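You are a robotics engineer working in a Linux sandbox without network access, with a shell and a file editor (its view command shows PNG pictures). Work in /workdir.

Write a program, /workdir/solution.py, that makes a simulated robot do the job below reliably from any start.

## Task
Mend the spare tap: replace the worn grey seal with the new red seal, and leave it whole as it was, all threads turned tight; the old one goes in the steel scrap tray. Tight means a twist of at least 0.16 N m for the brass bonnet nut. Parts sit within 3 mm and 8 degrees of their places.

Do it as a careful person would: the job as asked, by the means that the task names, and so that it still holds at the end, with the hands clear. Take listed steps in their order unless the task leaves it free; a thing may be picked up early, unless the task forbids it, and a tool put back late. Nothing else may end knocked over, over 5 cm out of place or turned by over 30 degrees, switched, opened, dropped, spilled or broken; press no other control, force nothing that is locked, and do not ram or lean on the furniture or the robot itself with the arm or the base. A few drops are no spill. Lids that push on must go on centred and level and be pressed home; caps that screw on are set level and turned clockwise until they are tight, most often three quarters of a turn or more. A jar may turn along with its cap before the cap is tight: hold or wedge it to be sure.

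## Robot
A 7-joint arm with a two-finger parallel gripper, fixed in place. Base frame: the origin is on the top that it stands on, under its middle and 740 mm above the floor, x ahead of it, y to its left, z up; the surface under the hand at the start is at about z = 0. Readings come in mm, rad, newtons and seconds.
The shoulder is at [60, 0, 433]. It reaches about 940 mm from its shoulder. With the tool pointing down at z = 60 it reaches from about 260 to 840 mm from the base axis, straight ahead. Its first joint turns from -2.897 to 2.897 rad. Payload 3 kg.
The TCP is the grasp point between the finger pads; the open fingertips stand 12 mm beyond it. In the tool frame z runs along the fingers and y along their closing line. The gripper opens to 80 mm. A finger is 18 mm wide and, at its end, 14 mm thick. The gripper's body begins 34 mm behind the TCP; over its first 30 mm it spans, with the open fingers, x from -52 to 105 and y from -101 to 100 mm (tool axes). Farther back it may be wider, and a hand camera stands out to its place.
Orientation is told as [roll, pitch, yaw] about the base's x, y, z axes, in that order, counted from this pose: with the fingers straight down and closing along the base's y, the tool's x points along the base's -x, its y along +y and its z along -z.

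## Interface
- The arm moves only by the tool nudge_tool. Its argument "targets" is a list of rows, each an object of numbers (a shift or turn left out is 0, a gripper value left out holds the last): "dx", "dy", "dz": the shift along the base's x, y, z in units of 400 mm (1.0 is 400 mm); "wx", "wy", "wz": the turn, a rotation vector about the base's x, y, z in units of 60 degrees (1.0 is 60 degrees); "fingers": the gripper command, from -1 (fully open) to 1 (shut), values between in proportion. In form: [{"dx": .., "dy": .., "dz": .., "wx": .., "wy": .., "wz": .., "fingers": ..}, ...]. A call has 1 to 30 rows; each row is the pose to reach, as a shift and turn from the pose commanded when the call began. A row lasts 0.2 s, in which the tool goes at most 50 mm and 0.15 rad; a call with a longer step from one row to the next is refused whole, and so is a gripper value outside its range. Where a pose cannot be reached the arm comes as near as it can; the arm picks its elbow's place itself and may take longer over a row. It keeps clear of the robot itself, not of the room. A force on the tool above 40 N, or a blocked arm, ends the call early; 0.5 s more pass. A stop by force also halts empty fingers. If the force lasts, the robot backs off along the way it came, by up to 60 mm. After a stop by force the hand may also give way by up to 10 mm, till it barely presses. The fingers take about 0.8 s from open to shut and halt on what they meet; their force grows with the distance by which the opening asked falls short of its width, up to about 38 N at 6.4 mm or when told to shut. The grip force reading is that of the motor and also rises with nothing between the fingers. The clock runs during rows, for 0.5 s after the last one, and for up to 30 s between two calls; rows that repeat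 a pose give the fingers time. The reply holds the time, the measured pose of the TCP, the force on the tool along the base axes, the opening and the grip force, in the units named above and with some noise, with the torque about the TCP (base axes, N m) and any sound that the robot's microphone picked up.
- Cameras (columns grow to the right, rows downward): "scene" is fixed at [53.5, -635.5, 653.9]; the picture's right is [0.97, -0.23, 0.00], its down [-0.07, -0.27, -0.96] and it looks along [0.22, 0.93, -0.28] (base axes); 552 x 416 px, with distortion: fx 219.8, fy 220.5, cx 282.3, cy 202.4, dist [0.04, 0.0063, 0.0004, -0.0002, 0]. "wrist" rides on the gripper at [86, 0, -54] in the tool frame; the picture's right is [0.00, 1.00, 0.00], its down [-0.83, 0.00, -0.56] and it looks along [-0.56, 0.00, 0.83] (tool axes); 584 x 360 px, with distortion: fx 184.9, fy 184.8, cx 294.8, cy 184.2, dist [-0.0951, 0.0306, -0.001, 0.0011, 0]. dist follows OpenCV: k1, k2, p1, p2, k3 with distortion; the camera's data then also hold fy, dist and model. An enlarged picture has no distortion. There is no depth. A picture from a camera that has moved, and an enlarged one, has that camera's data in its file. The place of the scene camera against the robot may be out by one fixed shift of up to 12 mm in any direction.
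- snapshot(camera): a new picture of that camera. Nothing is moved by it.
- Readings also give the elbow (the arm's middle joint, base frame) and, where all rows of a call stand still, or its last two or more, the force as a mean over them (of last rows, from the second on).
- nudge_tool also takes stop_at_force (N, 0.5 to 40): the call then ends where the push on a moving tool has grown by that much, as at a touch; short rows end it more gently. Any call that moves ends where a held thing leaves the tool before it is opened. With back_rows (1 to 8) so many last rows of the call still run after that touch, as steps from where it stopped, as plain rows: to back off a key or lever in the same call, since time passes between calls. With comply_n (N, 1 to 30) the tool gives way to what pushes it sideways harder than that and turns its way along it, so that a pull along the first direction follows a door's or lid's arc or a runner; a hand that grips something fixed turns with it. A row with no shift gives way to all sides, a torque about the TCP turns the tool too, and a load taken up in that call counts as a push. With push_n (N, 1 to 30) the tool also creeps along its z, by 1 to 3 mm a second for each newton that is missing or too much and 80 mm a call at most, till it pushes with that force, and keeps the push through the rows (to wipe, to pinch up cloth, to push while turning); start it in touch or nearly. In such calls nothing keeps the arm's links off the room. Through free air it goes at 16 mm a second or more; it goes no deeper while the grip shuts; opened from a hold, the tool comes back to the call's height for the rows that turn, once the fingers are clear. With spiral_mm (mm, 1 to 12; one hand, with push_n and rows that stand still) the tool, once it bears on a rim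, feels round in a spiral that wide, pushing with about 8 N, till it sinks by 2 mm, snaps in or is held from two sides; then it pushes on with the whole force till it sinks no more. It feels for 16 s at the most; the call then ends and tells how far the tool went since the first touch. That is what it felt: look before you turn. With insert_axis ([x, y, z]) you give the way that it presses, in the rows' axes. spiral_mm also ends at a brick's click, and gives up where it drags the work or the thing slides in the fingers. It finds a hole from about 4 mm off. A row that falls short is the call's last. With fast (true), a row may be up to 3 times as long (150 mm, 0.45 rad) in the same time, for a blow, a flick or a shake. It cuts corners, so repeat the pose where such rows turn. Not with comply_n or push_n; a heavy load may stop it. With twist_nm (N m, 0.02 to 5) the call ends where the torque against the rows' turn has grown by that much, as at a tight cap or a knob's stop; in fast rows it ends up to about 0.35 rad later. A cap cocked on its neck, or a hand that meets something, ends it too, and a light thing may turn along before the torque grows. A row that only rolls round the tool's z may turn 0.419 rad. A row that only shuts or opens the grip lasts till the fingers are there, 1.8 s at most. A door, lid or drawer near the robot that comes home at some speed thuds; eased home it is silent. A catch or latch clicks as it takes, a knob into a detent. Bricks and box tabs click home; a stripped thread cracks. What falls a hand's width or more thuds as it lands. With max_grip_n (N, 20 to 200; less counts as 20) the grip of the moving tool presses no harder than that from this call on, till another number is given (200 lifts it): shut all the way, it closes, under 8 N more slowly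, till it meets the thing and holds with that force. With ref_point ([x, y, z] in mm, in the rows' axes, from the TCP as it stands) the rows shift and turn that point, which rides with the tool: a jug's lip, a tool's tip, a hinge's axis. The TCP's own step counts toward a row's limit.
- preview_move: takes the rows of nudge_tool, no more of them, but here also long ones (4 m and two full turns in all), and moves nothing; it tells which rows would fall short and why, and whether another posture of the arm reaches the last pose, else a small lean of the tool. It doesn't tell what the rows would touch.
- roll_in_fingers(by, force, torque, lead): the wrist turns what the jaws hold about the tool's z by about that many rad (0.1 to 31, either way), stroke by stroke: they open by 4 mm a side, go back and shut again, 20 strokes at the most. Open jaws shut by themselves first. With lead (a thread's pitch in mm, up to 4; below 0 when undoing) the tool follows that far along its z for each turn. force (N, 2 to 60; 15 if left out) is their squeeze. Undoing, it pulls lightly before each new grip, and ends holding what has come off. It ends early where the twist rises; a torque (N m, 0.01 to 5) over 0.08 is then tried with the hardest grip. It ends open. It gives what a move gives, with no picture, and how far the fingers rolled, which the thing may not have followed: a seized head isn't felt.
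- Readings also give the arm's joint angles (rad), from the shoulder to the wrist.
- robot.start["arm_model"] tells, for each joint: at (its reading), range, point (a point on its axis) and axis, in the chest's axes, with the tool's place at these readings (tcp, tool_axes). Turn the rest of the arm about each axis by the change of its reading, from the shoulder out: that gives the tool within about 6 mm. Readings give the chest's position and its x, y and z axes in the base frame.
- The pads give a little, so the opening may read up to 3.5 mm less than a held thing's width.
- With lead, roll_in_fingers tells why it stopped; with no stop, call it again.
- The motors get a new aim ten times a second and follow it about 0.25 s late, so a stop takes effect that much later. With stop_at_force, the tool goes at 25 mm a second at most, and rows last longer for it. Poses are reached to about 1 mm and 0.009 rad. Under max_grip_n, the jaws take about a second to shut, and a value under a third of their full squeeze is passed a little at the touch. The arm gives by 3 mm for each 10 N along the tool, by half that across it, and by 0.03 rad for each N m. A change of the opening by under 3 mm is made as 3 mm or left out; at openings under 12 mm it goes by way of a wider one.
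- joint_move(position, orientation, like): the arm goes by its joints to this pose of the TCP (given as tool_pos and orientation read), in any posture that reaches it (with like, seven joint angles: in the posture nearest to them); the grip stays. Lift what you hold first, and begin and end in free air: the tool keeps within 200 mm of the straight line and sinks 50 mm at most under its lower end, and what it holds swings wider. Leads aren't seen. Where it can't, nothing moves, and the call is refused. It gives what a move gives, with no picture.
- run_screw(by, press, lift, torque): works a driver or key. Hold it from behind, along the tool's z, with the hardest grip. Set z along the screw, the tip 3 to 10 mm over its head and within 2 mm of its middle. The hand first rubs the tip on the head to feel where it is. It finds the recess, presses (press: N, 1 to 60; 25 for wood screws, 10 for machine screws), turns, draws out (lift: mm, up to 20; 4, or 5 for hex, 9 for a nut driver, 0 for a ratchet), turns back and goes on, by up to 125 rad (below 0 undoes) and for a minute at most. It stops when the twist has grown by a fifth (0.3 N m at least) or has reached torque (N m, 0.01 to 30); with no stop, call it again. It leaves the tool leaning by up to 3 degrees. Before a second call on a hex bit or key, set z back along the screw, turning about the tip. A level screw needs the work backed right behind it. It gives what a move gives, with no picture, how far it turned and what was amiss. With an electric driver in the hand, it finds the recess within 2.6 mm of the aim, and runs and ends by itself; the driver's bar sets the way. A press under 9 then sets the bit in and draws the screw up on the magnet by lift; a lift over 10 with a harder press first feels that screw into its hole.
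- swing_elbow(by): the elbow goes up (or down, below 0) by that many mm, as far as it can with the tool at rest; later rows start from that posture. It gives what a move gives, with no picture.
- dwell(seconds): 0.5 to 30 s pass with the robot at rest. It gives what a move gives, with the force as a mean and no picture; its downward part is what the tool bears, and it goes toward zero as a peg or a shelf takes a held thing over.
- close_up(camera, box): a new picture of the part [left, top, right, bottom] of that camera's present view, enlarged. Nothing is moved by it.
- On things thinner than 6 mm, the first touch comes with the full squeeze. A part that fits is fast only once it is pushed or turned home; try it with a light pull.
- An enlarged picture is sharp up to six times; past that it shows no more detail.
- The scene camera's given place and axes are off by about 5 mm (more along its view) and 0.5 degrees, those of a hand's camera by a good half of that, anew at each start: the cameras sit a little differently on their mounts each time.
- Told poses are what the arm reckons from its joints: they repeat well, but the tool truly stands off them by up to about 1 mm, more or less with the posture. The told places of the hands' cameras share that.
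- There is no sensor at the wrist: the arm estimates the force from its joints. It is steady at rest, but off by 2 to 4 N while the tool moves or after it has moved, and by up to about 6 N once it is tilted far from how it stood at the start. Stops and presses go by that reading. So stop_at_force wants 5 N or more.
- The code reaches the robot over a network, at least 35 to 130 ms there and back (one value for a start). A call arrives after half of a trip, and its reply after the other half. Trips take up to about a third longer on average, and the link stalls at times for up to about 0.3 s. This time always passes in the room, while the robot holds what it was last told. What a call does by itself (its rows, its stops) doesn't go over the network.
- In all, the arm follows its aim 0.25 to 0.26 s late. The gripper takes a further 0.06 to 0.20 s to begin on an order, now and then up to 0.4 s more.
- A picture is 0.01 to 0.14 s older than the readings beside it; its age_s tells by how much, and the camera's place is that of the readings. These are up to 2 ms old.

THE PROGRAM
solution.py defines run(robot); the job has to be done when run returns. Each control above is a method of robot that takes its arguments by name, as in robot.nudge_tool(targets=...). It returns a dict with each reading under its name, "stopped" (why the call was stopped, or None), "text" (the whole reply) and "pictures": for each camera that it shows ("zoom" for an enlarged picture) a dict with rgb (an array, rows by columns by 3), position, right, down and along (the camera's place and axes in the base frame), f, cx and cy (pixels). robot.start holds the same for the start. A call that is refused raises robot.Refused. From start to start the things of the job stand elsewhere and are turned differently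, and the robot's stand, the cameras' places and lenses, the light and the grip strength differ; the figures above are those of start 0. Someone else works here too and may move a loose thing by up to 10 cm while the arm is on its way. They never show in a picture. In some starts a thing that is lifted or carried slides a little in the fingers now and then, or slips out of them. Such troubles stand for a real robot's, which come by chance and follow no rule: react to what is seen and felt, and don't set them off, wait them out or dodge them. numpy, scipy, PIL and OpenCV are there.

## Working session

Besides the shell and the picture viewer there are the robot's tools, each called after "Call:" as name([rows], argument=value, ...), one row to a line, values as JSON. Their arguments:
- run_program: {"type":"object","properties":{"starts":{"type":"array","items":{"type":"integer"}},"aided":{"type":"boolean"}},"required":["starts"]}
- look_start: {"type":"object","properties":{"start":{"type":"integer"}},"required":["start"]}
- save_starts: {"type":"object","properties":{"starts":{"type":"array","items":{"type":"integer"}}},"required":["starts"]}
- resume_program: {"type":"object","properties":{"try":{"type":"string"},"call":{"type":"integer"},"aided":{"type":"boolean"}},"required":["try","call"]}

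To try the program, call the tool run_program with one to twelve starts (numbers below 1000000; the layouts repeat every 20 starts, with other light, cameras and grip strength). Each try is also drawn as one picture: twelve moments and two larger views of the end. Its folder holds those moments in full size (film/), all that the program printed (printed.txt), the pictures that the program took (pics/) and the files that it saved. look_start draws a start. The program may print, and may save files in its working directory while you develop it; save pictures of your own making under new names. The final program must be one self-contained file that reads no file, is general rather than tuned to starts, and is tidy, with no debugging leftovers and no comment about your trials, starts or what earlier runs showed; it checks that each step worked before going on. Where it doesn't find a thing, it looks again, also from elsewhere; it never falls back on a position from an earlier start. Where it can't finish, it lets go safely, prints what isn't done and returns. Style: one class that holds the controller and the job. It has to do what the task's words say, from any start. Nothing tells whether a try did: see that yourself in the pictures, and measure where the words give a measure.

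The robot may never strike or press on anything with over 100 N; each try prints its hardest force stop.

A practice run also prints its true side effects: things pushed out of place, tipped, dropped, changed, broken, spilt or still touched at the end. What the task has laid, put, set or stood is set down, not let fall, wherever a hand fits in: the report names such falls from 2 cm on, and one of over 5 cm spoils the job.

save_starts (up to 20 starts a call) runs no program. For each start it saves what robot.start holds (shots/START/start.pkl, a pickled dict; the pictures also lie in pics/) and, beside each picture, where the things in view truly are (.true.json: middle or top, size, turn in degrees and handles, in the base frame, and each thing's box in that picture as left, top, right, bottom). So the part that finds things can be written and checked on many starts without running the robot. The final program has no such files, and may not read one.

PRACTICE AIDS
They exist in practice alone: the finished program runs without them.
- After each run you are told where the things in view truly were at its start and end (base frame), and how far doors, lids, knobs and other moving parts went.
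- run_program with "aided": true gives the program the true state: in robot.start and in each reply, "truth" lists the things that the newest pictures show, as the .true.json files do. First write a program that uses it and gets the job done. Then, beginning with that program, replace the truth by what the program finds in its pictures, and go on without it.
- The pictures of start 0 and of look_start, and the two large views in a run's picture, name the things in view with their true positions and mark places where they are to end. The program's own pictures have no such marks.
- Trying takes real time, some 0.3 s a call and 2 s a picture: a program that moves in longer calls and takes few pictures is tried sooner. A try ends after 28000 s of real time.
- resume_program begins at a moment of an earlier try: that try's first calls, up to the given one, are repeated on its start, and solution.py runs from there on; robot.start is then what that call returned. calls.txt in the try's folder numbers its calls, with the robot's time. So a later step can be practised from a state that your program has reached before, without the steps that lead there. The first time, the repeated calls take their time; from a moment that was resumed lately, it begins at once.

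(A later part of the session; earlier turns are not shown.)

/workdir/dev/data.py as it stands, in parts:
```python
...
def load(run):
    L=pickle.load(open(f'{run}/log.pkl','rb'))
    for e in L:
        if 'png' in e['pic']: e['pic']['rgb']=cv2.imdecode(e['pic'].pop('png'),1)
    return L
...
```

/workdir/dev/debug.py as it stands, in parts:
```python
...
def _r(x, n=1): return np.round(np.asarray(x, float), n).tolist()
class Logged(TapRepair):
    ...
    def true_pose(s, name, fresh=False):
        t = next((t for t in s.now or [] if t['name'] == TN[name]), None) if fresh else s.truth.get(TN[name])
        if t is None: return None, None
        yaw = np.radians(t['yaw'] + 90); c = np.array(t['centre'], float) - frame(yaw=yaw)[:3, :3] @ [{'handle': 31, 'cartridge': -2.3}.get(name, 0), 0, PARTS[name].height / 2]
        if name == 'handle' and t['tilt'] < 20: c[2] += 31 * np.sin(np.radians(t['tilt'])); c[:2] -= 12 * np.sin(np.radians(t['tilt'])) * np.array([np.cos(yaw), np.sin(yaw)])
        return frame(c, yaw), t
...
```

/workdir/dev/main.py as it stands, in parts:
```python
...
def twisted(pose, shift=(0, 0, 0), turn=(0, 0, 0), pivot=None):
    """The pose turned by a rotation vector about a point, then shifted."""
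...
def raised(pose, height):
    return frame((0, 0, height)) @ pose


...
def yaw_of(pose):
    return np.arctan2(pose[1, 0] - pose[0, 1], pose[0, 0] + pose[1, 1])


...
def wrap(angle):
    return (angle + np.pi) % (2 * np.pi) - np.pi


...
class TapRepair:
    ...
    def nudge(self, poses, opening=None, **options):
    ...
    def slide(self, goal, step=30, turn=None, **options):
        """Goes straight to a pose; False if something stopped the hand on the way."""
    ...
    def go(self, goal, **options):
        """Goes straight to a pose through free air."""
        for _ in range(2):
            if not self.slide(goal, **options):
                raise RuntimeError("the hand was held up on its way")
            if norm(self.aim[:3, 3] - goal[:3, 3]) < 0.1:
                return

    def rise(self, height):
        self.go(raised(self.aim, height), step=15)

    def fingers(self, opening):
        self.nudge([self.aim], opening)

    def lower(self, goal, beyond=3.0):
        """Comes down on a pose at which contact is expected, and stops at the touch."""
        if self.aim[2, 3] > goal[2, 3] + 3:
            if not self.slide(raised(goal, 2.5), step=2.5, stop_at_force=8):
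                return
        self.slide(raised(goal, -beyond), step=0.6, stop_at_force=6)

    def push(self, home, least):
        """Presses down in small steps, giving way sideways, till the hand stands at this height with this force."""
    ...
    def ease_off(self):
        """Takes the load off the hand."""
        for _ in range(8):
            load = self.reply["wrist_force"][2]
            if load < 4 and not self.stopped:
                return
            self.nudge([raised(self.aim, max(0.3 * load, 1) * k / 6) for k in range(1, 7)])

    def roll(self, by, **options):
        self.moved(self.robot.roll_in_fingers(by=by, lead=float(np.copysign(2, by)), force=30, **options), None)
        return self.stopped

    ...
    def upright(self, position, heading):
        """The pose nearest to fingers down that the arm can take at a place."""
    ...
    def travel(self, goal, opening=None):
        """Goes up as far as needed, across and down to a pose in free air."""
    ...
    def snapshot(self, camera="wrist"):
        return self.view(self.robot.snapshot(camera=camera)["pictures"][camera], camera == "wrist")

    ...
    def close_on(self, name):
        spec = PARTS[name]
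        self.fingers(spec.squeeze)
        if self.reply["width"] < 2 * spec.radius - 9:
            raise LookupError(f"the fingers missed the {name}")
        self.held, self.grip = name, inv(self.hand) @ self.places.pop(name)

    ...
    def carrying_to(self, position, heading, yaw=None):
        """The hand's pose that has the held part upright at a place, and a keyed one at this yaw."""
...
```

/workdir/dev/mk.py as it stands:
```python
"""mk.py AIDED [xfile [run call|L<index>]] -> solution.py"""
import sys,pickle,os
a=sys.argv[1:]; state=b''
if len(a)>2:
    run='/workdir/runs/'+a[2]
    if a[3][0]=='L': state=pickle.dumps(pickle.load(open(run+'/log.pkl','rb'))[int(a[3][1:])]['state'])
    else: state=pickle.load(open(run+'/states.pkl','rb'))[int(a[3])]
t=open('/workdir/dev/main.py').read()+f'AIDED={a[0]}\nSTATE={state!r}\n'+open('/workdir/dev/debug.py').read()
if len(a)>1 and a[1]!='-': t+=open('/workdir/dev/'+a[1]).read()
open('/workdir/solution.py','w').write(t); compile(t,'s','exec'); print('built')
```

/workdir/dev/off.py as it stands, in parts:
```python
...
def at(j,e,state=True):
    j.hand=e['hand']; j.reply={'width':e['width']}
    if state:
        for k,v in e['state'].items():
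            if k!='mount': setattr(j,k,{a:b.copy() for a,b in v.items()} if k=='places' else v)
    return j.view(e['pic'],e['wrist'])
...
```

Call:
resume_program(try="022_start107", call=293, aided=true)

```text
start 107: the program ran to its end; ended at 732 s after 57 calls; force stops 0; side effects: tr lever is still touched; picture: runs/023_start107/film.png
truly, at the start (base frame, mm): new red seal middle [332.0, -209.0, 5.0], turned 132.0 degrees; black tap handle middle [428.0, -321.0, 163.0], turned -115.0 degrees; black shroud middle [400.0, -307.0, 109.0], turned -115.0 degrees; scrap top [189.0, -291.0, 4.0], turned 127.0 degrees; leaflet middle [637.0, -71.0, 133.0], turned -48.0 degrees
truly, at the end (base frame, mm): blue tap cartridge middle [398.0, -306.0, 134.0], turned -114.0 degrees; black tap handle middle [428.0, -320.0, 182.0], turned -113.0 degrees; black shroud middle [400.0, -307.0, 109.0], turned -115.0 degrees; worn grey seal middle [189.0, -291.0, 9.0], turned -115.0 degrees; scrap top [189.0, -291.0, 4.0], turned 127.0 degrees; steel scrap tray middle [189.0, -291.0, 11.0], turned 127.0 degrees; leaflet middle [637.0, -71.0, 133.0], turned -48.0 degrees
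EVENT start [400.9, -307.5, 182.1] [-0.2, 0.0, -0.8] [429.0, -321.0, 178.0] -114.0 2 stopped in row 7: the force on the tool 
EVENT [401.1, -307.7, 182.5] [-0.9, 0.6, 2.6] 
EVENT [401.2, -308.2, 182.5] [-1.5, 1.9, 7.5] 
EVENT [401.7, -308.3, 181.9] [0.3, 1.5, 11.0] 
EVENT [402.7, -308.8, 181.0] [0.9, -0.6, 12.1] 
EVENT [402.7, -309.1, 179.5] [1.9, 0.4, 13.7] 
EVENT [402.6, -309.4, 177.9] [0.8, -0.3, 2.6] 
EVENT [402.9, -309.5, 176.8] [-0.1, 2.8, 18.6] 
EVENT [403.0, -309.7, 176.8] [-1.0, 3.7, 23.3] 
EVENT pushed [403.0, -309.7, 176.8] [-1.0, 3.7, 23.3] [430.0, -320.0, 160.0] -112.0 27 
EVENT [0, 0] ['stopped in row 3: it sank and bears again, or is held from two sides; the commanded pose is now the measured one'] 628.8
EVENT spiral [403.4, -309.2, 168.4] [0.2, 0.4, 1.8] [430.0, -320.0, 156.0] -112.0 36 stopped in row 3: it sank and bears agai
EVENT [1.5, 0] ['stopped in row 3: it sank and bears again, or is held from two sides; the commanded pose is now the measured one'] 641.8
EVENT spiral [403.1, -308.8, 162.1] [-0.2, -0.6, 0.6] [429.0, -320.0, 154.0] -113.0 39 stopped in row 3: it sank and bears agai
EVENT [-1.5, 0] ['stopped in row 3: it sank and bears again, or is held from two sides; the commanded pose is now the measured one'] 654.7
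EVENT spiral [402.5, -308.3, 161.5] [-0.2, -1.0, 0.9] [428.0, -319.0, 153.0] -114.0 41 stopped in row 3: it sank and bears agai
EVENT [0, 1.5] ['stopped in row 3: it sank and bears again, or is held from two sides; the commanded pose is now the measured one'] 666.3
EVENT spiral [401.8, -307.6, 161.5] [-0.7, -1.2, 2.2] [429.0, -319.0, 156.0] -113.0 38 stopped in row 3: it sank and bears agai
EVENT [0, -1.5] ['stopped in row 3: it sank and bears again, or is held from two sides; the commanded pose is now the measured one'] 682.2
EVENT spiral [401.6, -307.5, 161.5] [-0.5, -1.3, 0.6] [429.0, -319.0, 156.0] -114.0 38 stopped in row 3: it sank and bears agai
EVENT [2.5, 0] ['stopped in row 3: it sank and bears again, or is held from two sides; the commanded pose is now the measured one'] 700.2
EVENT spiral [404.1, -311.8, 161.4] [-0.2, -0.3, 1.9] [431.0, -323.0, 156.0] -114.0 39 stopped in row 3: it sank and bears agai
EVENT [0, 2.5] [] 726.3
EVENT spiral [399.0, -307.1, 161.5] [3.2, -1.0, 5.3] [429.0, -321.0, 159.0] -113.0 35 
cpu 0
```

```bash
cd /workdir && cat > dev/x2.py <<'E'

class X(Aided):
    def show(s, w):
        s.snapshot(); T, t = s.true_pose('handle', True); print('EVENT', w, _r(s.hand[:3, 3]), s.reply['wrist_force'], t['centre'], t['yaw'], t['tilt'], s.stopped[:70], s.reply['time'])
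    def run(s):
        top = raised(s.aim, 4); s.slide(top, step=2)
        for d in ([0, 0], [-1, 0], [1, 0], [0, 1], [0, -1], [-2, 0], [0, 2], [0, -2], [2, 0]):
            s.go(twisted(top, top[:3, :3] @ [*d, 0])); s.slide(raised(s.aim, -8), step=0.6, stop_at_force=6); z = s.hand[2, 3]
            if s.stopped: s.nudge([s.aim] * 3, push_n=7, spiral_mm=3)
            s.show(f'{d} touch {z} moved {_r(top[:3, :3].T @ (s.hand - top)[:3, 3])}'); s.slide(raised(s.aim, top[2, 3] - s.aim[2, 3]), step=2)
E
python3 dev/mk.py 1 x2.py 022_start107 L-1
```

```text
built
```

Call:
resume_program(try="022_start107", call=293, aided=true)

```text
start 107: the program ran to its end; ended at 680 s after 44 calls; force stops 0; side effects: tr lever is still touched; picture: runs/024_start107/film.png
truly, at the start (base frame, mm): new red seal middle [332.0, -209.0, 5.0], turned 132.0 degrees; black tap handle middle [428.0, -321.0, 163.0], turned -115.0 degrees; black shroud middle [400.0, -307.0, 109.0], turned -115.0 degrees; scrap top [189.0, -291.0, 4.0], turned 127.0 degrees; leaflet middle [637.0, -71.0, 133.0], turned -48.0 degrees
truly, at the end (base frame, mm): blue tap cartridge middle [399.0, -306.0, 134.0], turned -114.0 degrees; black tap handle middle [430.0, -320.0, 184.0], turned -114.0 degrees; black shroud middle [400.0, -307.0, 109.0], turned -115.0 degrees; worn grey seal middle [189.0, -291.0, 9.0], turned -115.0 degrees; scrap top [189.0, -291.0, 4.0], turned 127.0 degrees; steel scrap tray middle [189.0, -291.0, 11.0], turned 127.0 degrees; leaflet middle [637.0, -71.0, 133.0], turned -48.0 degrees
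EVENT [0, 0] touch 178.8 moved [-0.3, -0.4, -7.3] [400.5, -307.7, 178.8] [-0.6, 0.8, 0.3] [429.0, -321.0, 174.0] -114.0 2  605.7
EVENT [-1, 0] touch 179.4 moved [-1.2, -0.3, -6.7] [399.7, -307.2, 179.4] [-0.3, 0.7, -0.2] [428.0, -320.0, 175.0] -114.0 2  611.8
EVENT [1, 0] touch 182.5 moved [-0.9, -0.4, -18.2] [400.0, -307.4, 167.9] [-0.7, 0.5, 1.9] [429.0, -320.0, 164.0] -114.0 3 stopped in row 3: it sank and bears again, or is held from two sides;  620.6
EVENT [0, 1] touch 177.9 moved [-0.1, 0.8, -8.2] [401.2, -306.7, 177.9] [-0.1, 0.1, 0.4] [430.0, -319.0, 174.0] -114.0 3  627.6
EVENT [0, -1] touch 178.8 moved [0.0, -0.8, -7.3] [400.6, -308.2, 178.8] [0.9, -0.7, 0.0] [429.0, -321.0, 175.0] -114.0 3  633.4
EVENT [-2, 0] touch 182.0 moved [-1.3, -0.1, -18.3] [399.7, -307.0, 167.8] [0.7, 0.9, 1.5] [428.0, -320.0, 164.0] -114.0 2 stopped in row 3: it sank and bears again, or is held from two sides;  642.6
EVENT [0, 2] touch 181.7 moved [-0.8, 0.0, -18.6] [400.3, -307.1, 167.5] [-0.5, 0.2, 0.8] [429.0, -320.0, 164.0] -114.0 2 stopped in row 3: it sank and bears again, or is held from two sides;  654.0
EVENT [0, -2] touch 181.3 moved [-1.0, -1.0, -18.7] [399.6, -307.9, 167.4] [-0.6, -0.7, -0.2] [428.0, -320.0, 165.0] -114.0 1 stopped in row 3: it sank and bears again, or is held from two sides;  665.6
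EVENT [2, 0] touch 181.1 moved [-0.5, 0.4, -19.0] [400.7, -306.9, 167.1] [0.0, -0.5, 0.2] [429.0, -319.0, 165.0] -114.0 1 stopped in row 3: it sank and bears again, or is held from two sides;  677.0
cpu 0
```

```bash
cd /workdir && cat > dev/x3.py <<'E'

class X(Aided):
    def off(s):
        s.snapshot(); T, t = s.true_pose('shroud', True); return (inv(s.hand) @ T)[:3, 3], t
    def show(s, w):
        d, t = s.off(); print('EVENT', w, _r(s.hand[:3, 3]), s.reply['wrist_force'], s.reply['width'], _r(d), t['yaw'], t['tilt'], s.stopped[:40]); return abs(d[1]) > 5
    def run(s):
        base = raised(s.aim, 70.5 - s.aim[2, 3]); s.held = None
        s.show('start'); s.slide(raised(base, 3), step=5); s.slide(raised(base, -1), step=0.6, stop_at_force=6); s.show('down')
        s.fingers(0); s.show('shut'); s.fingers(74); 
        if not s.show('open'): return
        s.fingers(56); s.show('56'); s.nudge([raised(s.aim, -1.5 * k) for k in range(1, 5)]); s.show('pressed'); s.fingers(74); 
        if not s.show('open'): return
        s.go(raised(base, 1)); s.fingers(0); s.nudge([twisted(s.aim, turn=[0, 0, 0.05 * k]) for k in range(1, 5)]); s.fingers(74); s.show('twist')
E
python3 dev/mk.py 1 x3.py 022_start111 L$(./p - <<'E'
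from off import *
L=load('runs/022_start111'); print([i for i,e in enumerate(L) if e['name']=='shroud' and e['tag']=='take_off/park/measure'][0])
E
)
```

```text
built
```

Call:
resume_program(try="022_start111", call=59, aided=true)

```text
start 111: the program ran to its end; ended at 91 s after 17 calls; force stops 2, the hardest at 40 N; side effects: tr shroud is still touched; picture: runs/025_start111/film.png
truly, at the start (base frame, mm): new red seal middle [322.0, 545.0, 5.0], turned 133.0 degrees; black tap handle middle [280.0, 385.0, 163.0], turned 155.0 degrees; black shroud middle [293.0, 414.0, 109.0], turned 155.0 degrees; scrap top [470.0, 605.0, 4.0], turned -135.0 degrees
truly, at the end (base frame, mm): new red seal middle [322.0, 545.0, 5.0], turned 133.0 degrees; blue tap cartridge middle [294.0, 415.0, 134.0], turned 155.0 degrees; black tap handle middle [132.0, 487.0, 12.0], turned 139.0 degrees; brass bonnet nut middle [293.0, 414.0, 110.0], turned 155.0 degrees; black shroud middle [117.0, 373.0, 41.0], turned 155.0 degrees; scrap top [470.0, 605.0, 4.0], turned -135.0 degrees; steel scrap tray middle [470.0, 605.0, 11.0], turned -135.0 degrees
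EVENT start [107.3, 377.1, 118.5] [0.6, 0.5, 0.6] 74.9 [-0.2, -11.0, -70.6] 155.0 0 
EVENT down [107.2, 377.3, 70.3] [1.5, -0.5, 4.9] 74.9 [-0.4, -10.9, -70.4] 155.0 0 
EVENT shut [107.1, 377.6, 70.3] [0.1, 2.9, 2.7] 53.0 [-0.4, 0.3, -70.4] 155.0 0 
EVENT open [107.1, 377.6, 70.0] [-0.3, 1.5, 3.7] 74.1 [-0.6, -6.9, -67.1] 155.0 6 
EVENT 56 [107.3, 377.6, 70.4] [0.8, 2.1, 1.6] 56.2 [0.3, -1.7, -70.5] 155.0 0 
EVENT pressed [107.6, 377.8, 70.1] [-0.6, -1.9, 17.1] 56.2 [-0.1, -0.8, -70.2] 155.0 0 
EVENT open [107.6, 377.7, 70.0] [-0.1, 2.6, -1.1] 74.1 [-0.2, -9.7, -70.2] 155.0 0 
CRASH Traceback (most recent call last):
  File "solution.py", line 1018, in run
    try: j.run()
         ~~~~~^^
  File "solution.py", line 1041, in run
    s.go(raised(base, 1)); s.fingers(0); s.nudge([twisted(s.aim, turn=[0, 0, 0.05 * k]) for k in range(1, 5)]); s.fingers(74); s.show('twist')
    ~~~~^^^^^^^^^^^^^^^^^
  File "solution.py", line 190, in go
    raise RuntimeError("the hand was held up on its way")
RuntimeError: the hand was held up on its way


cpu 0
```

```bash
cd /workdir && cat > dev/x3.py <<'E'

class X(Aided):
    def off(s):
        s.snapshot(); T, t = s.true_pose('shroud', True); return (inv(s.hand) @ T)[:3, 3], T, t
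    def unstick(s, home):
        s.fingers(0); s.rise(10); d, T, t = s.off(); s.held = 'shroud'; s.grip = inv(s.hand) @ T; c = s.tap[:2, 3]
        s.travel(s.carrying_to(np.r_[c, 180], s.heading)); s.lower(s.carrying_to(np.r_[c, 70], s.heading), 2); s.held = None
        o = []
        for w in (58, 64, 74, 80): s.fingers(w); o.append(f"{s.reply['width']}/{s.reply['grip_force']}/{norm(s.reply['wrist_force'][:2]):.0f}{'!' * bool(s.stopped)}")
        s.rise(30); d, T, t = s.off(); print('EVENT unstick', *o, _r(d), t['centre'])
        s.places['shroud'] = T; s.go(s.upright([*c, 138], s.heading), step=5); s.close_on('shroud'); s.rise(112); s.travel(s.carrying_to(np.r_[home, 10], s.heading)); s.lower(s.carrying_to(np.r_[home, 0], s.heading), 5); s.held = None; s.fingers(74)
        if abs(s.off()[0][1]) > 5: print('EVENT stuck again'); s.unstick(home)
    def run(s):
        s.held = None; s.places.pop('shroud', None); home = s.hand[:2, 3].copy(); s.slide(raised(s.aim, 71 - s.aim[2, 3]), step=4); s.unstick(home)
        for grasp, force in ((70, 200), (70, 20), (76, 200)):
            out = []
            for deg in np.arange(-15, 16, 2.5):
                d, T, t = s.off(); y = s.heading + wrap(yaw_of(T) - s.heading + 0.8) % (np.pi / 2) - 0.8
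                s.go(s.upright([*T[:2, 3], grasp], y + np.radians(deg))); s.nudge([s.aim], 0, max_grip_n=force); w = s.reply['width']; s.rise(8); s.lower(raised(s.aim, -8), 5); w2 = s.reply['width']; z = s.hand[2, 3]; s.fingers(74)
                stuck = abs(s.off()[0][1]) > 5; out.append(f"{deg:.0f}:{w}/{w2}/{z - grasp:.1f}" + ' STUCK' * stuck)
                if stuck: s.unstick(home)
            print('EVENT', grasp, force, *out[:7]); print('EVENT', *out[7:])
E
python3 dev/mk.py 1 x3.py 022_start111 L$(./p - <<'E'
from off import *
L=load('runs/022_start111'); print([i for i,e in enumerate(L) if e['name']=='shroud' and e['tag']=='take_off/park/measure'][0])
E
)
```

```text
built
```

Call:
resume_program(try="022_start111", call=59, aided=true)

```text
start 111: the program ran to its end; ended at 110 s after 20 calls; force stops 1, the hardest at 50 N; side effects: tr shroud is still touched; picture: runs/026_start111/film.png
truly, at the start (base frame, mm): new red seal middle [322.0, 545.0, 5.0], turned 133.0 degrees; black tap handle middle [280.0, 385.0, 163.0], turned 155.0 degrees; black shroud middle [293.0, 414.0, 109.0], turned 155.0 degrees; scrap top [470.0, 605.0, 4.0], turned -135.0 degrees
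truly, at the end (base frame, mm): new red seal middle [322.0, 545.0, 5.0], turned 133.0 degrees; black tap handle middle [132.0, 487.0, 12.0], turned 139.0 degrees; brass bonnet nut middle [293.0, 414.0, 110.0], turned 155.0 degrees; black shroud middle [295.0, 413.0, 142.0], turned 155.0 degrees; scrap top [470.0, 605.0, 4.0], turned -135.0 degrees; steel scrap tray middle [470.0, 605.0, 11.0], turned -135.0 degrees; leaflet middle [617.0, 328.0, 133.0], turned -144.0 degrees
EVENT unstick 57.7/0.0/3 62.4/0.1/8 72.2/0.0/13 79.2/0.1/8 [0.0, -10.1, -68.1] [295.0, 413.0, 143.0]
CRASH .aim, 71 - s.aim[2, 3]), step=4); s.unstick(home)
                                                                                                                                ~~~~~~~~~^^^^^^
  File "solution.py", line 1038, in unstick
    s.places['shroud'] = T; s.go(s.upright([*c, 138], s.heading), step=5); s.close_on('shroud'); s.rise(112); s.travel(s.carrying_to(np.r_[home, 10], s.heading)); s.lower(s.carrying_to(np.r_[home, 0], s.heading), 5); s.held = None; s.fingers(74)
                            ~~~~^^^^^^^^^^^^^^^^^^^^^^^^^^^^^^^^^^^^^^^^^
  File "solution.py", line 190, in go
    raise RuntimeError("the hand was held up on its way")
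RuntimeError: the hand was held up on its way


cpu 0
```

```bash
cd /workdir && sed -n 46,58p runs/022_start111/calls.txt; grep -E " (8[6-9]|9[0-8])\.. s" runs/022_start108/calls.txt; cat > dev/x3.py <<'E'

class X(Aided):
    def off(s):
        s.snapshot(); T, t = s.true_pose('shroud', True); return (inv(s.hand) @ T)[:3, 3], T, t
    def run(s):
        s.held = None; s.slide(raised(s.aim, 73 - s.aim[2, 3]), step=4); s.fingers(74); d, T, t = s.off(); print('EVENT first', _r(d))
        if abs(d[1]) > 5: return
        y0 = yaw_of(s.aim) - yaw_of(T)
        for grasp, force, touch in ((70, 200, 0), (70, 20, 1), (70, 200, 1)):
            out = []
            for deg in np.arange(-15, 16, 2.5):
                s.go(s.upright([*T[:2, 3], grasp], yaw_of(T) + y0 + np.radians(deg))); s.nudge([s.aim], 0, max_grip_n=force); w = s.reply['width']; s.rise(8)
                if touch: s.lower(raised(s.aim, -8), 5)
                else: s.rise(-6)
                w2 = s.reply['width']; z = s.hand[2, 3]; s.fingers(74); d, T, t = s.off()
                stuck = abs(d[1]) > 5; out.append(f"{deg:.0f}:{w}/{w2}/{z - grasp:.1f}" + ' STUCK' * int(stuck))
                if stuck: break
            print('EVENT', grasp, force, touch, *out[:7]); print('EVENT', *out[7:])
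            if stuck: return
E
python3 dev/mk.py 1 x3.py 022_start111 L$(./p - <<'E'
from off import *
L=load('runs/022_start111'); print([i for i,e in enumerate(L) if e['name']=='shroud' and e['tag']=='take_off/park/measure'][0]-1)
E
)
```

```text
46 58.6 s nudge_tool
47 62.2 s nudge_tool
48 63.8 s nudge_tool
49 66.5 s nudge_tool
50 68.5 s nudge_tool
51 68.6 s close_up
52 69.9 s joint_move
53 70.9 s joint_move
54 72.7 s nudge_tool
55 72.7 s close_up
56 74.3 s nudge_tool
57 75.8 s nudge_tool
58 77.0 s nudge_tool
72 86.2 s nudge_tool
73 86.2 s close_up
74 89.4 s joint_move
75 91.1 s nudge_tool
76 91.2 s close_up
77 92.8 s nudge_tool
78 95.1 s nudge_tool
79 96.2 s nudge_tool
80 97.6 s nudge_tool
81 97.6 s close_up
82 98.4 s nudge_tool
built
```

Call:
resume_program(try="022_start111", call=55, aided=true)

```text
start 111: the program ran to its end; ended at 75 s after 5 calls; force stops 0; side effects: tr shroud is still touched; picture: runs/027_start111/film.png
truly, at the start (base frame, mm): new red seal middle [322.0, 545.0, 5.0], turned 133.0 degrees; black tap handle middle [280.0, 385.0, 163.0], turned 155.0 degrees; black shroud middle [293.0, 414.0, 109.0], turned 155.0 degrees; scrap top [470.0, 605.0, 4.0], turned -135.0 degrees
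truly, at the end (base frame, mm): new red seal middle [322.0, 545.0, 5.0], turned 133.0 degrees; blue tap cartridge middle [294.0, 415.0, 134.0], turned 155.0 degrees; black tap handle middle [132.0, 487.0, 12.0], turned 139.0 degrees; brass bonnet nut middle [293.0, 414.0, 110.0], turned 155.0 degrees; black shroud middle [117.0, 374.0, 43.0], turned 155.0 degrees; scrap top [470.0, 605.0, 4.0], turned -135.0 degrees; steel scrap tray middle [470.0, 605.0, 11.0], turned -135.0 degrees
EVENT first [0.2, -10.5, -70.6]
cpu 0
```

Call:
resume_program(try="022_start108", call=76, aided=true)

```text
start 108: the program ran to its end; ended at 94 s after 5 calls; force stops 0; side effects: tr shroud is still touched; picture: runs/028_start108/film.png
truly, at the start (base frame, mm): new red seal middle [30.0, -485.0, 5.0], turned -39.0 degrees; black tap handle middle [176.0, -580.0, 163.0], turned -160.0 degrees; black shroud middle [165.0, -550.0, 109.0], turned -160.0 degrees; scrap top [86.0, -352.0, 4.0], turned -177.0 degrees; leaflet middle [393.0, -530.0, 133.0], turned -74.0 degrees
truly, at the end (base frame, mm): new red seal middle [30.0, -485.0, 5.0], turned -39.0 degrees; black tap handle middle [41.0, -705.0, 12.0], turned -175.0 degrees; brass bonnet nut middle [165.0, -550.0, 110.0], turned -160.0 degrees; black shroud middle [59.0, -580.0, 44.0], turned -80.0 degrees; scrap top [86.0, -352.0, 4.0], turned -177.0 degrees; steel scrap tray middle [86.0, -352.0, 11.0], turned -177.0 degrees; leaflet middle [393.0, -530.0, 133.0], turned -74.0 degrees
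EVENT first [-0.1, 9.8, -70.0]
cpu 0
```

```bash
cd /workdir && cat > dev/x3.py <<'E'

class X(Aided):
    def side(s):
        return (s.hand[:3, :3].T @ np.array(s.reply['wrist_force']))[1]
    def stuck(s, f0):
        s.nudge([s.aim] * 3, 72); return abs(s.side() - f0) > 4 or s.reply['width'] < 70.8
    def run(s):
        s.held = None; c = s.tap[:2, 3]; 
        for grasp, force in ((70, 200), (70, 20), (76, 200), (62, 200)):
            out = []
            for deg in (0, 0, 3, 6, 9, 12, 15, -3, -6, -9, -12):
                hand = s.upright([*c, 67 + grasp], s.heading + np.radians(deg)); s.go(hand); f0 = s.side(); s.nudge([s.aim] * 8, 0, max_grip_n=force); w = s.reply['width']
                st = s.stuck(f0); o = f"{deg:.0f}:{w}"
                if st:
                    o += f" STUCK({s.side() - f0:.0f},{s.reply['width']})"
                    for k, (sh, tu) in enumerate([([0, 0, 0], 0.3), ([0, 0, 0], -0.6), ([0, 0, -6], 0), ([0, 0, 10], 0)]):
                        s.slide(twisted(hand, sh, [0, 0, tu]), step=2); s.slide(hand, step=2)
                        if not s.stuck(f0): o += f' freed{k}'; break
                    else:
                        print('EVENT', grasp, force, *out, o, 'notfreed'); return
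                out.append(o)
            print('EVENT', grasp, force, *out)
E
python3 dev/mk.py 1 x3.py 022_start111 L$(./p - <<'E'
from off import *
L=load('runs/022_start111'); print([i for i,e in enumerate(L) if e['name']=='shroud' and e['tag']=='take_off/park/measure'][0]-1)
E
)
```

```text
built
```

Call:
resume_program(try="022_start111", call=47, aided=true)

```text
start 111: the program ran to its end; ended at 243 s after 110 calls; force stops 1, the hardest at 47 N; side effects: tr cartridge is still touched; picture: runs/029_start111/film.png
truly, at the start (base frame, mm): new red seal middle [322.0, 545.0, 5.0], turned 133.0 degrees; black tap handle middle [280.0, 385.0, 163.0], turned 155.0 degrees; black shroud middle [293.0, 414.0, 109.0], turned 155.0 degrees; scrap top [470.0, 605.0, 4.0], turned -135.0 degrees
truly, at the end (base frame, mm): new red seal middle [322.0, 545.0, 5.0], turned 133.0 degrees; blue tap cartridge middle [295.0, 416.0, 134.0], turned 157.0 degrees; black tap handle middle [132.0, 487.0, 12.0], turned 139.0 degrees; black shroud middle [294.0, 414.0, 110.0], turned 155.0 degrees; scrap top [470.0, 605.0, 4.0], turned -135.0 degrees; steel scrap tray middle [470.0, 605.0, 11.0], turned -135.0 degrees; leaflet middle [617.0, 328.0, 133.0], turned -144.0 degrees
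EVENT 70 200 0:53.0 0:53.0 3:53.0 6:52.6 9:52.3 12:52.6 15:52.6 -3:53.0 -6:52.6 -9:52.3 -12:52.6
EVENT 70 20 0:53.0 0:53.0 3:53.0 6:52.6 9:52.3 12:52.6 15:53.0 -3:53.0 -6:52.6 -9:52.6 -12:52.6
EVENT 76 200 0:52.6 0:52.6 3:52.3 6:52.3 9:51.9 12:51.9 15:52.3 -3:52.3 -6:52.3 -9:51.9 -12:51.9
CRASH Traceback (most recent call last):
  File "solution.py", line 1018, in run
    try: j.run()
         ~~~~~^^
  File "solution.py", line 1039, in run
    hand = s.upright([*c, 67 + grasp], s.heading + np.radians(deg)); s.go(hand); f0 = s.side(); s.nudge([s.aim] * 8, 0, max_grip_n=force); w = s.reply['width']
                                                                     ~~~~^^^^^^
  File "solution.py", line 190, in go
    raise RuntimeError("the hand was held up on its way")
RuntimeError: the hand was held up on its way


cpu 0
```

```bash
cd /workdir && cat > dev/x3.py <<'E'

class X(Aided):
    def run(s):
        s.held = None; print('EVENT', _r(s.hand[:3, 3]), s.reply['width']); 
        if s.hand[2, 3] > 145: s.slide(raised(s.aim, 142 - s.aim[2, 3]), step=6)
        s.nudge([s.aim] * 4, 72); print('EVENT', s.reply['width'], s.reply['wrist_force']); s.slide(raised(s.aim, 30), step=3); s.snapshot(); T, t = s.true_pose('shroud', True); print('EVENT', _r((inv(s.hand) @ T)[:3, 3]), t)
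E
python3 dev/mk.py 1 x3.py 022_start111 L$(./p - <<'E'
from off import *
L=load('runs/022_start111'); print([i for i,e in enumerate(L) if e['name']=='shroud' and e['tag']=='take_off/park/measure'][0]-1)
E
)
```

```text
built
```

Call:
resume_program(try="022_start111", call=48, aided=true)

```text
start 111: the program ran to its end; ended at 69 s after 5 calls; force stops 0; side effects: none; picture: runs/030_start111/film.png
truly, at the start (base frame, mm): new red seal middle [322.0, 545.0, 5.0], turned 133.0 degrees; black tap handle middle [280.0, 385.0, 163.0], turned 155.0 degrees; black shroud middle [293.0, 414.0, 109.0], turned 155.0 degrees; scrap top [470.0, 605.0, 4.0], turned -135.0 degrees
truly, at the end (base frame, mm): new red seal middle [322.0, 545.0, 5.0], turned 133.0 degrees; blue tap cartridge middle [294.0, 415.0, 134.0], turned 155.0 degrees; black tap handle middle [132.0, 487.0, 12.0], turned 139.0 degrees; black shroud middle [293.0, 414.0, 109.0], turned 155.0 degrees; scrap top [470.0, 605.0, 4.0], turned -135.0 degrees; steel scrap tray middle [470.0, 605.0, 11.0], turned -135.0 degrees; leaflet middle [617.0, 328.0, 133.0], turned -144.0 degrees
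EVENT [293.8, 413.7, 137.8] 52.6
EVENT 71.8 [0.6, -0.7, -0.4]
EVENT [-0.0, 0.6, -99.6] {'name': 'black shroud', 'centre': [293.0, 414.0, 109.0], 'size': [53.0, 53.0, 83.0], 'yaw': 155.0, 'tilt': 0, 'foot_top_z': [67.0, 150.0]}
cpu 0
```

Call:
resume_program(try="022_start111", call=49, aided=true)

```text
start 111: the program ran to its end; ended at 72 s after 6 calls; force stops 0; side effects: none; picture: runs/031_start111/film.png
truly, at the start (base frame, mm): new red seal middle [322.0, 545.0, 5.0], turned 133.0 degrees; black tap handle middle [280.0, 385.0, 163.0], turned 155.0 degrees; black shroud middle [293.0, 414.0, 109.0], turned 155.0 degrees; scrap top [470.0, 605.0, 4.0], turned -135.0 degrees
truly, at the end (base frame, mm): new red seal middle [322.0, 545.0, 5.0], turned 133.0 degrees; blue tap cartridge middle [294.0, 415.0, 134.0], turned 155.0 degrees; black tap handle middle [132.0, 487.0, 12.0], turned 139.0 degrees; black shroud middle [294.0, 414.0, 110.0], turned 154.0 degrees; scrap top [470.0, 605.0, 4.0], turned -135.0 degrees; steel scrap tray middle [470.0, 605.0, 11.0], turned -135.0 degrees; leaflet middle [617.0, 328.0, 133.0], turned -144.0 degrees
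EVENT [293.4, 412.9, 157.2] 52.6
EVENT 71.8 [0.6, 0.9, -0.1]
EVENT [0.5, -0.3, -103.6] {'name': 'black shroud', 'centre': [294.0, 414.0, 110.0], 'size': [53.0, 53.0, 83.0], 'yaw': 154.0, 'tilt': 0, 'foot_top_z': [68.0, 151.0]}
cpu 0
```

Call:
resume_program(try="022_start111", call=50, aided=true)

```text
start 111: the program ran to its end; ended at 77 s after 6 calls; force stops 0; side effects: tr shroud is still touched; picture: runs/032_start111/film.png
truly, at the start (base frame, mm): new red seal middle [322.0, 545.0, 5.0], turned 133.0 degrees; black tap handle middle [280.0, 385.0, 163.0], turned 155.0 degrees; black shroud middle [293.0, 414.0, 109.0], turned 155.0 degrees; scrap top [470.0, 605.0, 4.0], turned -135.0 degrees
truly, at the end (base frame, mm): new red seal middle [322.0, 545.0, 5.0], turned 133.0 degrees; black tap handle middle [132.0, 487.0, 12.0], turned 139.0 degrees; brass bonnet nut middle [293.0, 414.0, 110.0], turned 155.0 degrees; black shroud middle [295.0, 413.0, 143.0], turned 155.0 degrees; scrap top [470.0, 605.0, 4.0], turned -135.0 degrees; steel scrap tray middle [470.0, 605.0, 11.0], turned -135.0 degrees; leaflet middle [617.0, 328.0, 133.0], turned -144.0 degrees
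EVENT [293.5, 413.2, 248.8] 52.6
EVENT 69.4 [-13.0, 9.5, -0.5]
EVENT [0.3, -6.1, -67.9] {'name': 'black shroud', 'centre': [295.0, 413.0, 143.0], 'size': [53.0, 53.0, 83.0], 'yaw': 155.0, 'tilt': 4, 'foot_top_z': [100.0, 186.0]}
cpu 0
```

```bash
cd /workdir && grep -hE "^[0-9]+ (take_off|put_on).* w 5[23]\.[0-9] [2-4]" runs/0{19,20,21,22}_*/trace.txt | awk '{for(i=1;i<=NF;i++) if($i=="w") w=$(i+1); if($2 ~ /close_on/) printf "\n"; printf "%s ", w}' | head -40
```

```text
52.4 52.4 52.6 52.6 52.6 52.6 52.6 
52.9 52.9 53.2 53.2 53.2 53.2 53.2 53.2 
52.8 52.8 52.8 52.8 52.8 52.8 52.8 52.8 
53.1 53.1 53.1 53.1 53.1 53.1 53.1 53.1 53.1 53.1 53.1 53.1 
53.0 53.0 53.2 53.2 53.2 53.2 53.2 
53.2 53.2 53.2 53.2 53.2 53.2 53.2 53.2 53.2 53.2 53.2 
53.0 53.0 53.2 53.2 53.2 53.2 53.2 53.2 
53.2 53.2 53.2 53.2 53.2 53.2 53.2 53.2 53.2 53.2 53.2 53.2 
52.5 52.5 52.6 52.6 52.6 52.6 52.5 
52.4 52.4 52.6 52.6 52.6 52.6 52.6 52.6 
53.1 53.1 53.1 53.1 53.1 53.1 53.1 53.1 
53.0 53.0 53.2 53.2 53.2 53.2 53.2 53.2 
52.9 52.9 53.2 53.2 53.2 53.2 53.2 53.2 
52.9 52.9 52.9 52.9 52.9 52.9 52.9 52.9 
53.0 53.0 53.1 53.1 53.1 53.1 53.1 
53.0 53.0 53.3 53.3 53.3 53.3 53.3 
53.3 53.3 53.3 53.3 53.3 53.3 53.3 53.3 53.3 53.3 53.3 53.3 53.3 53.3 53.3 53.3 
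52.9 52.9 
52.5 52.5 52.5 52.5 52.5 52.5 52.5 52.9 
52.9 52.9 52.9 52.9 52.9 52.9 52.9 
52.6 52.6 52.9 
52.6 52.6 52.9 
52.6 52.6 52.9 
52.9 52.9 53.1 53.1 53.1 53.1 53.1 53.1 
53.1 53.1 53.1 53.1 53.1 53.1 53.1 53.1 53.1 53.1 53.1 53.1 53.1 53.1 53.1 53.1 
53.0 53.0 53.3 53.3 53.3 53.3 53.3 
53.3 53.3 53.3 53.3 53.3 53.3 53.3 53.3 53.3 53.3 53.3 53.3 53.3 53.3 
52.6 52.6 52.6 52.6 52.6 52.6 52.6 52.6 52.6 
52.6 52.6 52.6 52.6 52.6 52.6 53.0 
53.0 53.0 53.0 
53.0 53.0 53.0 
53.0 53.0 53.0 
52.6 52.6 53.0 
53.0 53.0 
52.8 52.8 53.2 53.2 53.2 53.2 53.2 53.2 
```

```bash
cd /workdir && cat > dev/x3.py <<'E'

class X(Aided):
    def side(s):
        return (s.hand[:3, :3].T @ np.array(s.reply['wrist_force']))[1]
    def stuck(s):
        f0 = s.side(); s.nudge([s.aim] * 3, 72); return abs(s.side() - f0) > 4 or s.reply['width'] < 70.8
    def run(s):
        s.held = None; c = s.tap[:2, 3]; at = lambda z: s.upright([*c, z], s.heading); out = []
        for k in range(14):
            o = []
            s.slide(at(249), step=[14, 5][k % 2]); o.append(s.reply['width']); 
            if s.reply['width'] < 45:
                s.fingers(72); s.go(at(138.5), step=10); s.fingers(0); out.append('slip'); continue
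            s.slide(at(141), step=6); st = s.stuck(); out.append(f"{o[0]}" + ' STUCK' * int(st))
            if st: break
            s.go(at(138.5)); s.fingers(0); s.slide(at(157), step=2)
        print('EVENT', *out)
        if not st: return
        def test(w):
            s.fingers(0); s.go(at(s.hand[2, 3])); st = s.stuck(); print('EVENT', w, _r(s.hand[:3, 3]), s.reply['wrist_force'], s.reply['width'], st); return st
        s.fingers(0); s.push(137, 30); s.ease_off()
        if not test('pushed home'): return
        s.fingers(60); s.slide(raised(s.aim, -5), step=0.5); print('EVENT', _r(s.hand[:3, 3]), s.reply['wrist_force']); s.ease_off()
        if not test('down'): return
        s.fingers(62); s.slide(twisted(s.aim, turn=[0, 0, 0.6])); print('EVENT', s.reply['torque']); s.slide(twisted(s.aim, turn=[0, 0, -0.6]))
        if not test('turn'): return
        s.roll(-1.0)
        if not test('roll'): return
E
python3 dev/mk.py 1 x3.py 022_start111 L$(./p - <<'E'
from off import *
L=load('runs/022_start111'); print([i for i,e in enumerate(L) if e['name']=='shroud' and e['tag']=='take_off/park/measure'][0]-1)
E
)
```

```text
built
```

Call:
resume_program(try="022_start111", call=49, aided=true)

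```text
start 111: the program ran to its end; ended at 111 s after 31 calls; force stops 0; side effects: none; picture: runs/033_start111/film.png
truly, at the start (base frame, mm): new red seal middle [322.0, 545.0, 5.0], turned 133.0 degrees; black tap handle middle [280.0, 385.0, 163.0], turned 155.0 degrees; black shroud middle [293.0, 414.0, 109.0], turned 155.0 degrees; scrap top [470.0, 605.0, 4.0], turned -135.0 degrees
truly, at the end (base frame, mm): new red seal middle [322.0, 545.0, 5.0], turned 133.0 degrees; blue tap cartridge middle [294.0, 415.0, 134.0], turned 155.0 degrees; black tap handle middle [132.0, 487.0, 12.0], turned 139.0 degrees; black shroud middle [293.0, 414.0, 109.0], turned 162.0 degrees; scrap top [470.0, 605.0, 4.0], turned -135.0 degrees; steel scrap tray middle [470.0, 605.0, 11.0], turned -135.0 degrees; leaflet middle [617.0, 328.0, 133.0], turned -144.0 degrees
EVENT 52.6 STUCK
EVENT pushed home [286.2, 417.6, 137.6] [-17.6, 7.3, 4.2] 69.4 True
EVENT [291.0, 415.2, 137.1] [-7.9, 0.6, 13.0]
EVENT down [286.2, 417.1, 137.7] [-16.7, 11.8, 0.4] 69.4 True
EVENT [0.03, 0.19, -0.04]
EVENT turn [293.4, 413.4, 137.7] [0.5, 0.8, 0.8] 71.8 False
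cpu 0
```

```bash
cd /workdir && cat > dev/x3.py <<'E'

class X(Aided):
    def side(s):
        return (s.hand[:3, :3].T @ np.array(s.reply['wrist_force']))[1]
    def stuck(s):
        f0 = s.side(); s.nudge([s.aim] * 3, 72); return abs(s.side() - f0) > 4 or s.reply['width'] < 70.8
    def run(s):
        s.held = None; c = s.tap[:2, 3]; at = lambda z: s.upright([*c, z], s.heading); out = []
        for z in range(165, 250, 8):
            s.slide(at(z), step=2); s.snapshot(); T, t = s.true_pose('shroud', True); out.append(f"{z}:{s.reply['width']}/{norm(s.reply['wrist_force']):.0f}/{_r((inv(s.hand) @ T)[:3, 3], 0)}/{t['yaw']:.0f}/{t['tilt']}")
        print('EVENT', *out[:6]); print('EVENT', *out[6:])
        s.slide(at(141), step=6); print('EVENT', s.stuck())
E
python3 dev/mk.py 1 x3.py 022_start111 L$(./p - <<'E'
from off import *
L=load('runs/022_start111'); print([i for i,e in enumerate(L) if e['name']=='shroud' and e['tag']=='take_off/park/measure'][0]-1)
E
)
```

```text
built
```

Call:
resume_program(try="022_start111", call=49, aided=true)

```text
start 111: the program ran to its end; ended at 90 s after 26 calls; force stops 0; side effects: tr shroud is still touched; picture: runs/034_start111/film.png
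truly, at the start (base frame, mm): new red seal middle [322.0, 545.0, 5.0], turned 133.0 degrees; black tap handle middle [280.0, 385.0, 163.0], turned 155.0 degrees; black shroud middle [293.0, 414.0, 109.0], turned 155.0 degrees; scrap top [470.0, 605.0, 4.0], turned -135.0 degrees
truly, at the end (base frame, mm): new red seal middle [322.0, 545.0, 5.0], turned 133.0 degrees; blue tap cartridge middle [294.0, 415.0, 134.0], turned 155.0 degrees; black tap handle middle [132.0, 487.0, 12.0], turned 139.0 degrees; black shroud middle [294.0, 413.0, 112.0], turned 156.0 degrees; scrap top [470.0, 605.0, 4.0], turned -135.0 degrees; steel scrap tray middle [470.0, 605.0, 11.0], turned -135.0 degrees; leaflet middle [617.0, 328.0, 133.0], turned -144.0 degrees
EVENT 165:52.6/2/[-0.0, 0.0, -71.0]/156/1 173:52.6/2/[0.0, 0.0, -70.0]/156/0 181:52.6/2/[-1.0, 0.0, -70.0]/156/1 189:52.6/2/[0.0, 0.0, -70.0]/156/1 197:52.6/2/[0.0, 0.0, -70.0]/155/0 205:52.6/3/[0.0, 0.0, -70.0]/155/1
EVENT 213:52.6/2/[0.0, 0.0, -70.0]/156/1 221:52.6/1/[-0.0, 0.0, -70.0]/155/0 229:52.6/1/[0.0, 0.0, -70.0]/155/1 237:52.6/1/[-0.0, 0.0, -70.0]/156/0 245:52.6/2/[0.0, 1.0, -70.0]/155/0
EVENT True
cpu 0
```

```bash
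cd /workdir && cat > dev/x3.py <<'E'

class X(Aided):
    def side(s):
        return (s.hand[:3, :3].T @ np.array(s.reply['wrist_force']))[1]
    def stuck(s):
        f0 = s.side(); s.nudge([s.aim] * 3, 72); return abs(s.side() - f0) > 4 or s.reply['width'] < 70.8
    def run(s):
        s.held = None; c = s.tap[:2, 3]; y = s.heading
        for grasp, force, deg in ((70, 200, 9), (70, 20, 0), (76, 200, 0), (70, 200, 0), (70, 20, 9), (70, 200, 4.5)):
            out = []
            for k in range(8):
                s.snapshot(); T, t = s.true_pose('shroud', True); y = s.heading + (yaw_of(T) - s.heading + np.radians(9)) % np.radians(18) - np.radians(9) + np.radians(deg)
                at = lambda z, dy=0: s.upright([*c, z + grasp - 70], y + dy)
                s.go(at(138)); s.nudge([s.aim], 0, max_grip_n=force); s.slide(at(157), step=2); s.slide(at(249), step=14); w = s.reply['width']
                if w < 45: s.fingers(72); s.go(at(138), step=10); out.append('slip'); continue
                s.slide(at(141), step=8); st = s.stuck(); o = f"{w}" + ' STUCK' * int(st)
                for n in range(4):
                    if not st: break
                    s.fingers(0); s.go(at(141)); s.push(137 + grasp - 70, 30); s.ease_off(); s.fingers(62); s.slide(twisted(s.aim, turn=[0, 0, 0.6])); s.slide(twisted(s.aim, turn=[0, 0, -0.6])); s.fingers(56); s.slide(at(138)); st = s.stuck(); o += '+'
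                out.append(o)
                if st: print('EVENT notfreed', *out); return
            print('EVENT', grasp, force, deg, *out)
E
python3 dev/mk.py 1 x3.py 022_start111 L$(./p - <<'E'
from off import *
L=load('runs/022_start111'); print([i for i,e in enumerate(L) if e['name']=='shroud' and e['tag']=='take_off/park/measure'][0]-1)
E
)
```

```text
built
```

Call:
resume_program(try="022_start111", call=47, aided=true)

```text
start 111: the program ran to its end; ended at 623 s after 339 calls; force stops 0; side effects: none; picture: runs/035_start111/film.png
truly, at the start (base frame, mm): new red seal middle [322.0, 545.0, 5.0], turned 133.0 degrees; black tap handle middle [280.0, 385.0, 163.0], turned 155.0 degrees; black shroud middle [293.0, 414.0, 109.0], turned 155.0 degrees; scrap top [470.0, 605.0, 4.0], turned -135.0 degrees
truly, at the end (base frame, mm): new red seal middle [322.0, 545.0, 5.0], turned 133.0 degrees; blue tap cartridge middle [294.0, 415.0, 134.0], turned 155.0 degrees; black tap handle middle [132.0, 487.0, 12.0], turned 139.0 degrees; black shroud middle [293.0, 413.0, 110.0], turned 151.0 degrees; scrap top [470.0, 605.0, 4.0], turned -135.0 degrees; steel scrap tray middle [470.0, 605.0, 11.0], turned -135.0 degrees; leaflet middle [617.0, 328.0, 133.0], turned -144.0 degrees
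EVENT 70 200 9 52.3 52.3 52.6 52.6 52.6 52.3 52.3 52.3
EVENT 70 20 0 53.0 53.0 slip slip 53.0 53.0 53.0 53.0
EVENT 76 200 0 52.6 52.6 52.6 52.6 52.6 52.6 52.6 52.6
EVENT 70 200 0 53.0 53.0 53.0 53.0 53.0 53.0 53.0 53.0
EVENT 70 20 9 52.6 52.6 52.6 52.6 52.6 52.6 52.6 52.6
EVENT 70 200 4.5 53.0 53.0 53.0 53.0 53.0 53.0 53.0 53.0
cpu 2
```

```bash
cd /workdir && grep -E " (5[7-9]|6[0-5])\.. s" runs/022_start112/calls.txt; cat > dev/x3.py <<'E'

class X(Aided):
    def run(s):
        s.held = None; c = s.tap[:2, 3]; at = lambda z: s.upright([*c, z], s.heading); out = []
        for z in range(163, 250, 6):
            s.slide(at(z), step=2, stop_at_force=8); out.append(f"{s.hand[2,3]}:{s.reply['width']}/{s.reply['wrist_force'][2]:.0f}/{norm(s.reply['wrist_force'][:2]):.0f} {s.stopped[16:40]}")
            if s.reply['width'] < 45: break
        print('EVENT', *out[:8]); print('EVENT', *out[8:])
E
python3 dev/mk.py 1 x3.py 022_start112 L$(./p - <<'E'
from off import *
L=load('runs/022_start112'); print([i for i,e in enumerate(L) if e['name']=='shroud' and e['tag']=='take_off/park/measure'][0]-1)
E
)
```

```text
46 58.1 s nudge_tool
47 59.8 s nudge_tool
48 62.6 s nudge_tool
49 64.0 s nudge_tool
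50 65.3 s nudge_tool
built
```

Call:
resume_program(try="022_start112", call=48, aided=true)

```text
start 112: the program ran to its end; ended at 69 s after 7 calls; force stops 0; side effects: none; picture: runs/036_start112/film.png
truly, at the start (base frame, mm): new red seal middle [594.0, 205.0, 5.0], turned 140.0 degrees; black tap handle middle [492.0, 102.0, 163.0], turned 155.0 degrees; black shroud middle [506.0, 131.0, 109.0], turned 155.0 degrees; scrap top [682.0, 322.0, 4.0], turned -135.0 degrees
truly, at the end (base frame, mm): new red seal middle [594.0, 205.0, 5.0], turned 140.0 degrees; blue tap cartridge middle [506.0, 133.0, 134.0], turned 155.0 degrees; black tap handle middle [421.0, 216.0, 12.0], turned -119.0 degrees; black shroud middle [505.0, 131.0, 110.0], turned 155.0 degrees; scrap top [682.0, 322.0, 4.0], turned -135.0 degrees; steel scrap tray middle [682.0, 322.0, 11.0], turned -135.0 degrees; leaflet middle [799.0, -1.0, 133.0], turned -138.0 degrees
EVENT 163.2:53.0/-2/3  169.3:53.0/-2/2  175.1:53.0/-1/3  180.9:53.0/-3/2  187.1:24.6/-2/3 : the held thing left th
EVENT
cpu 0
```

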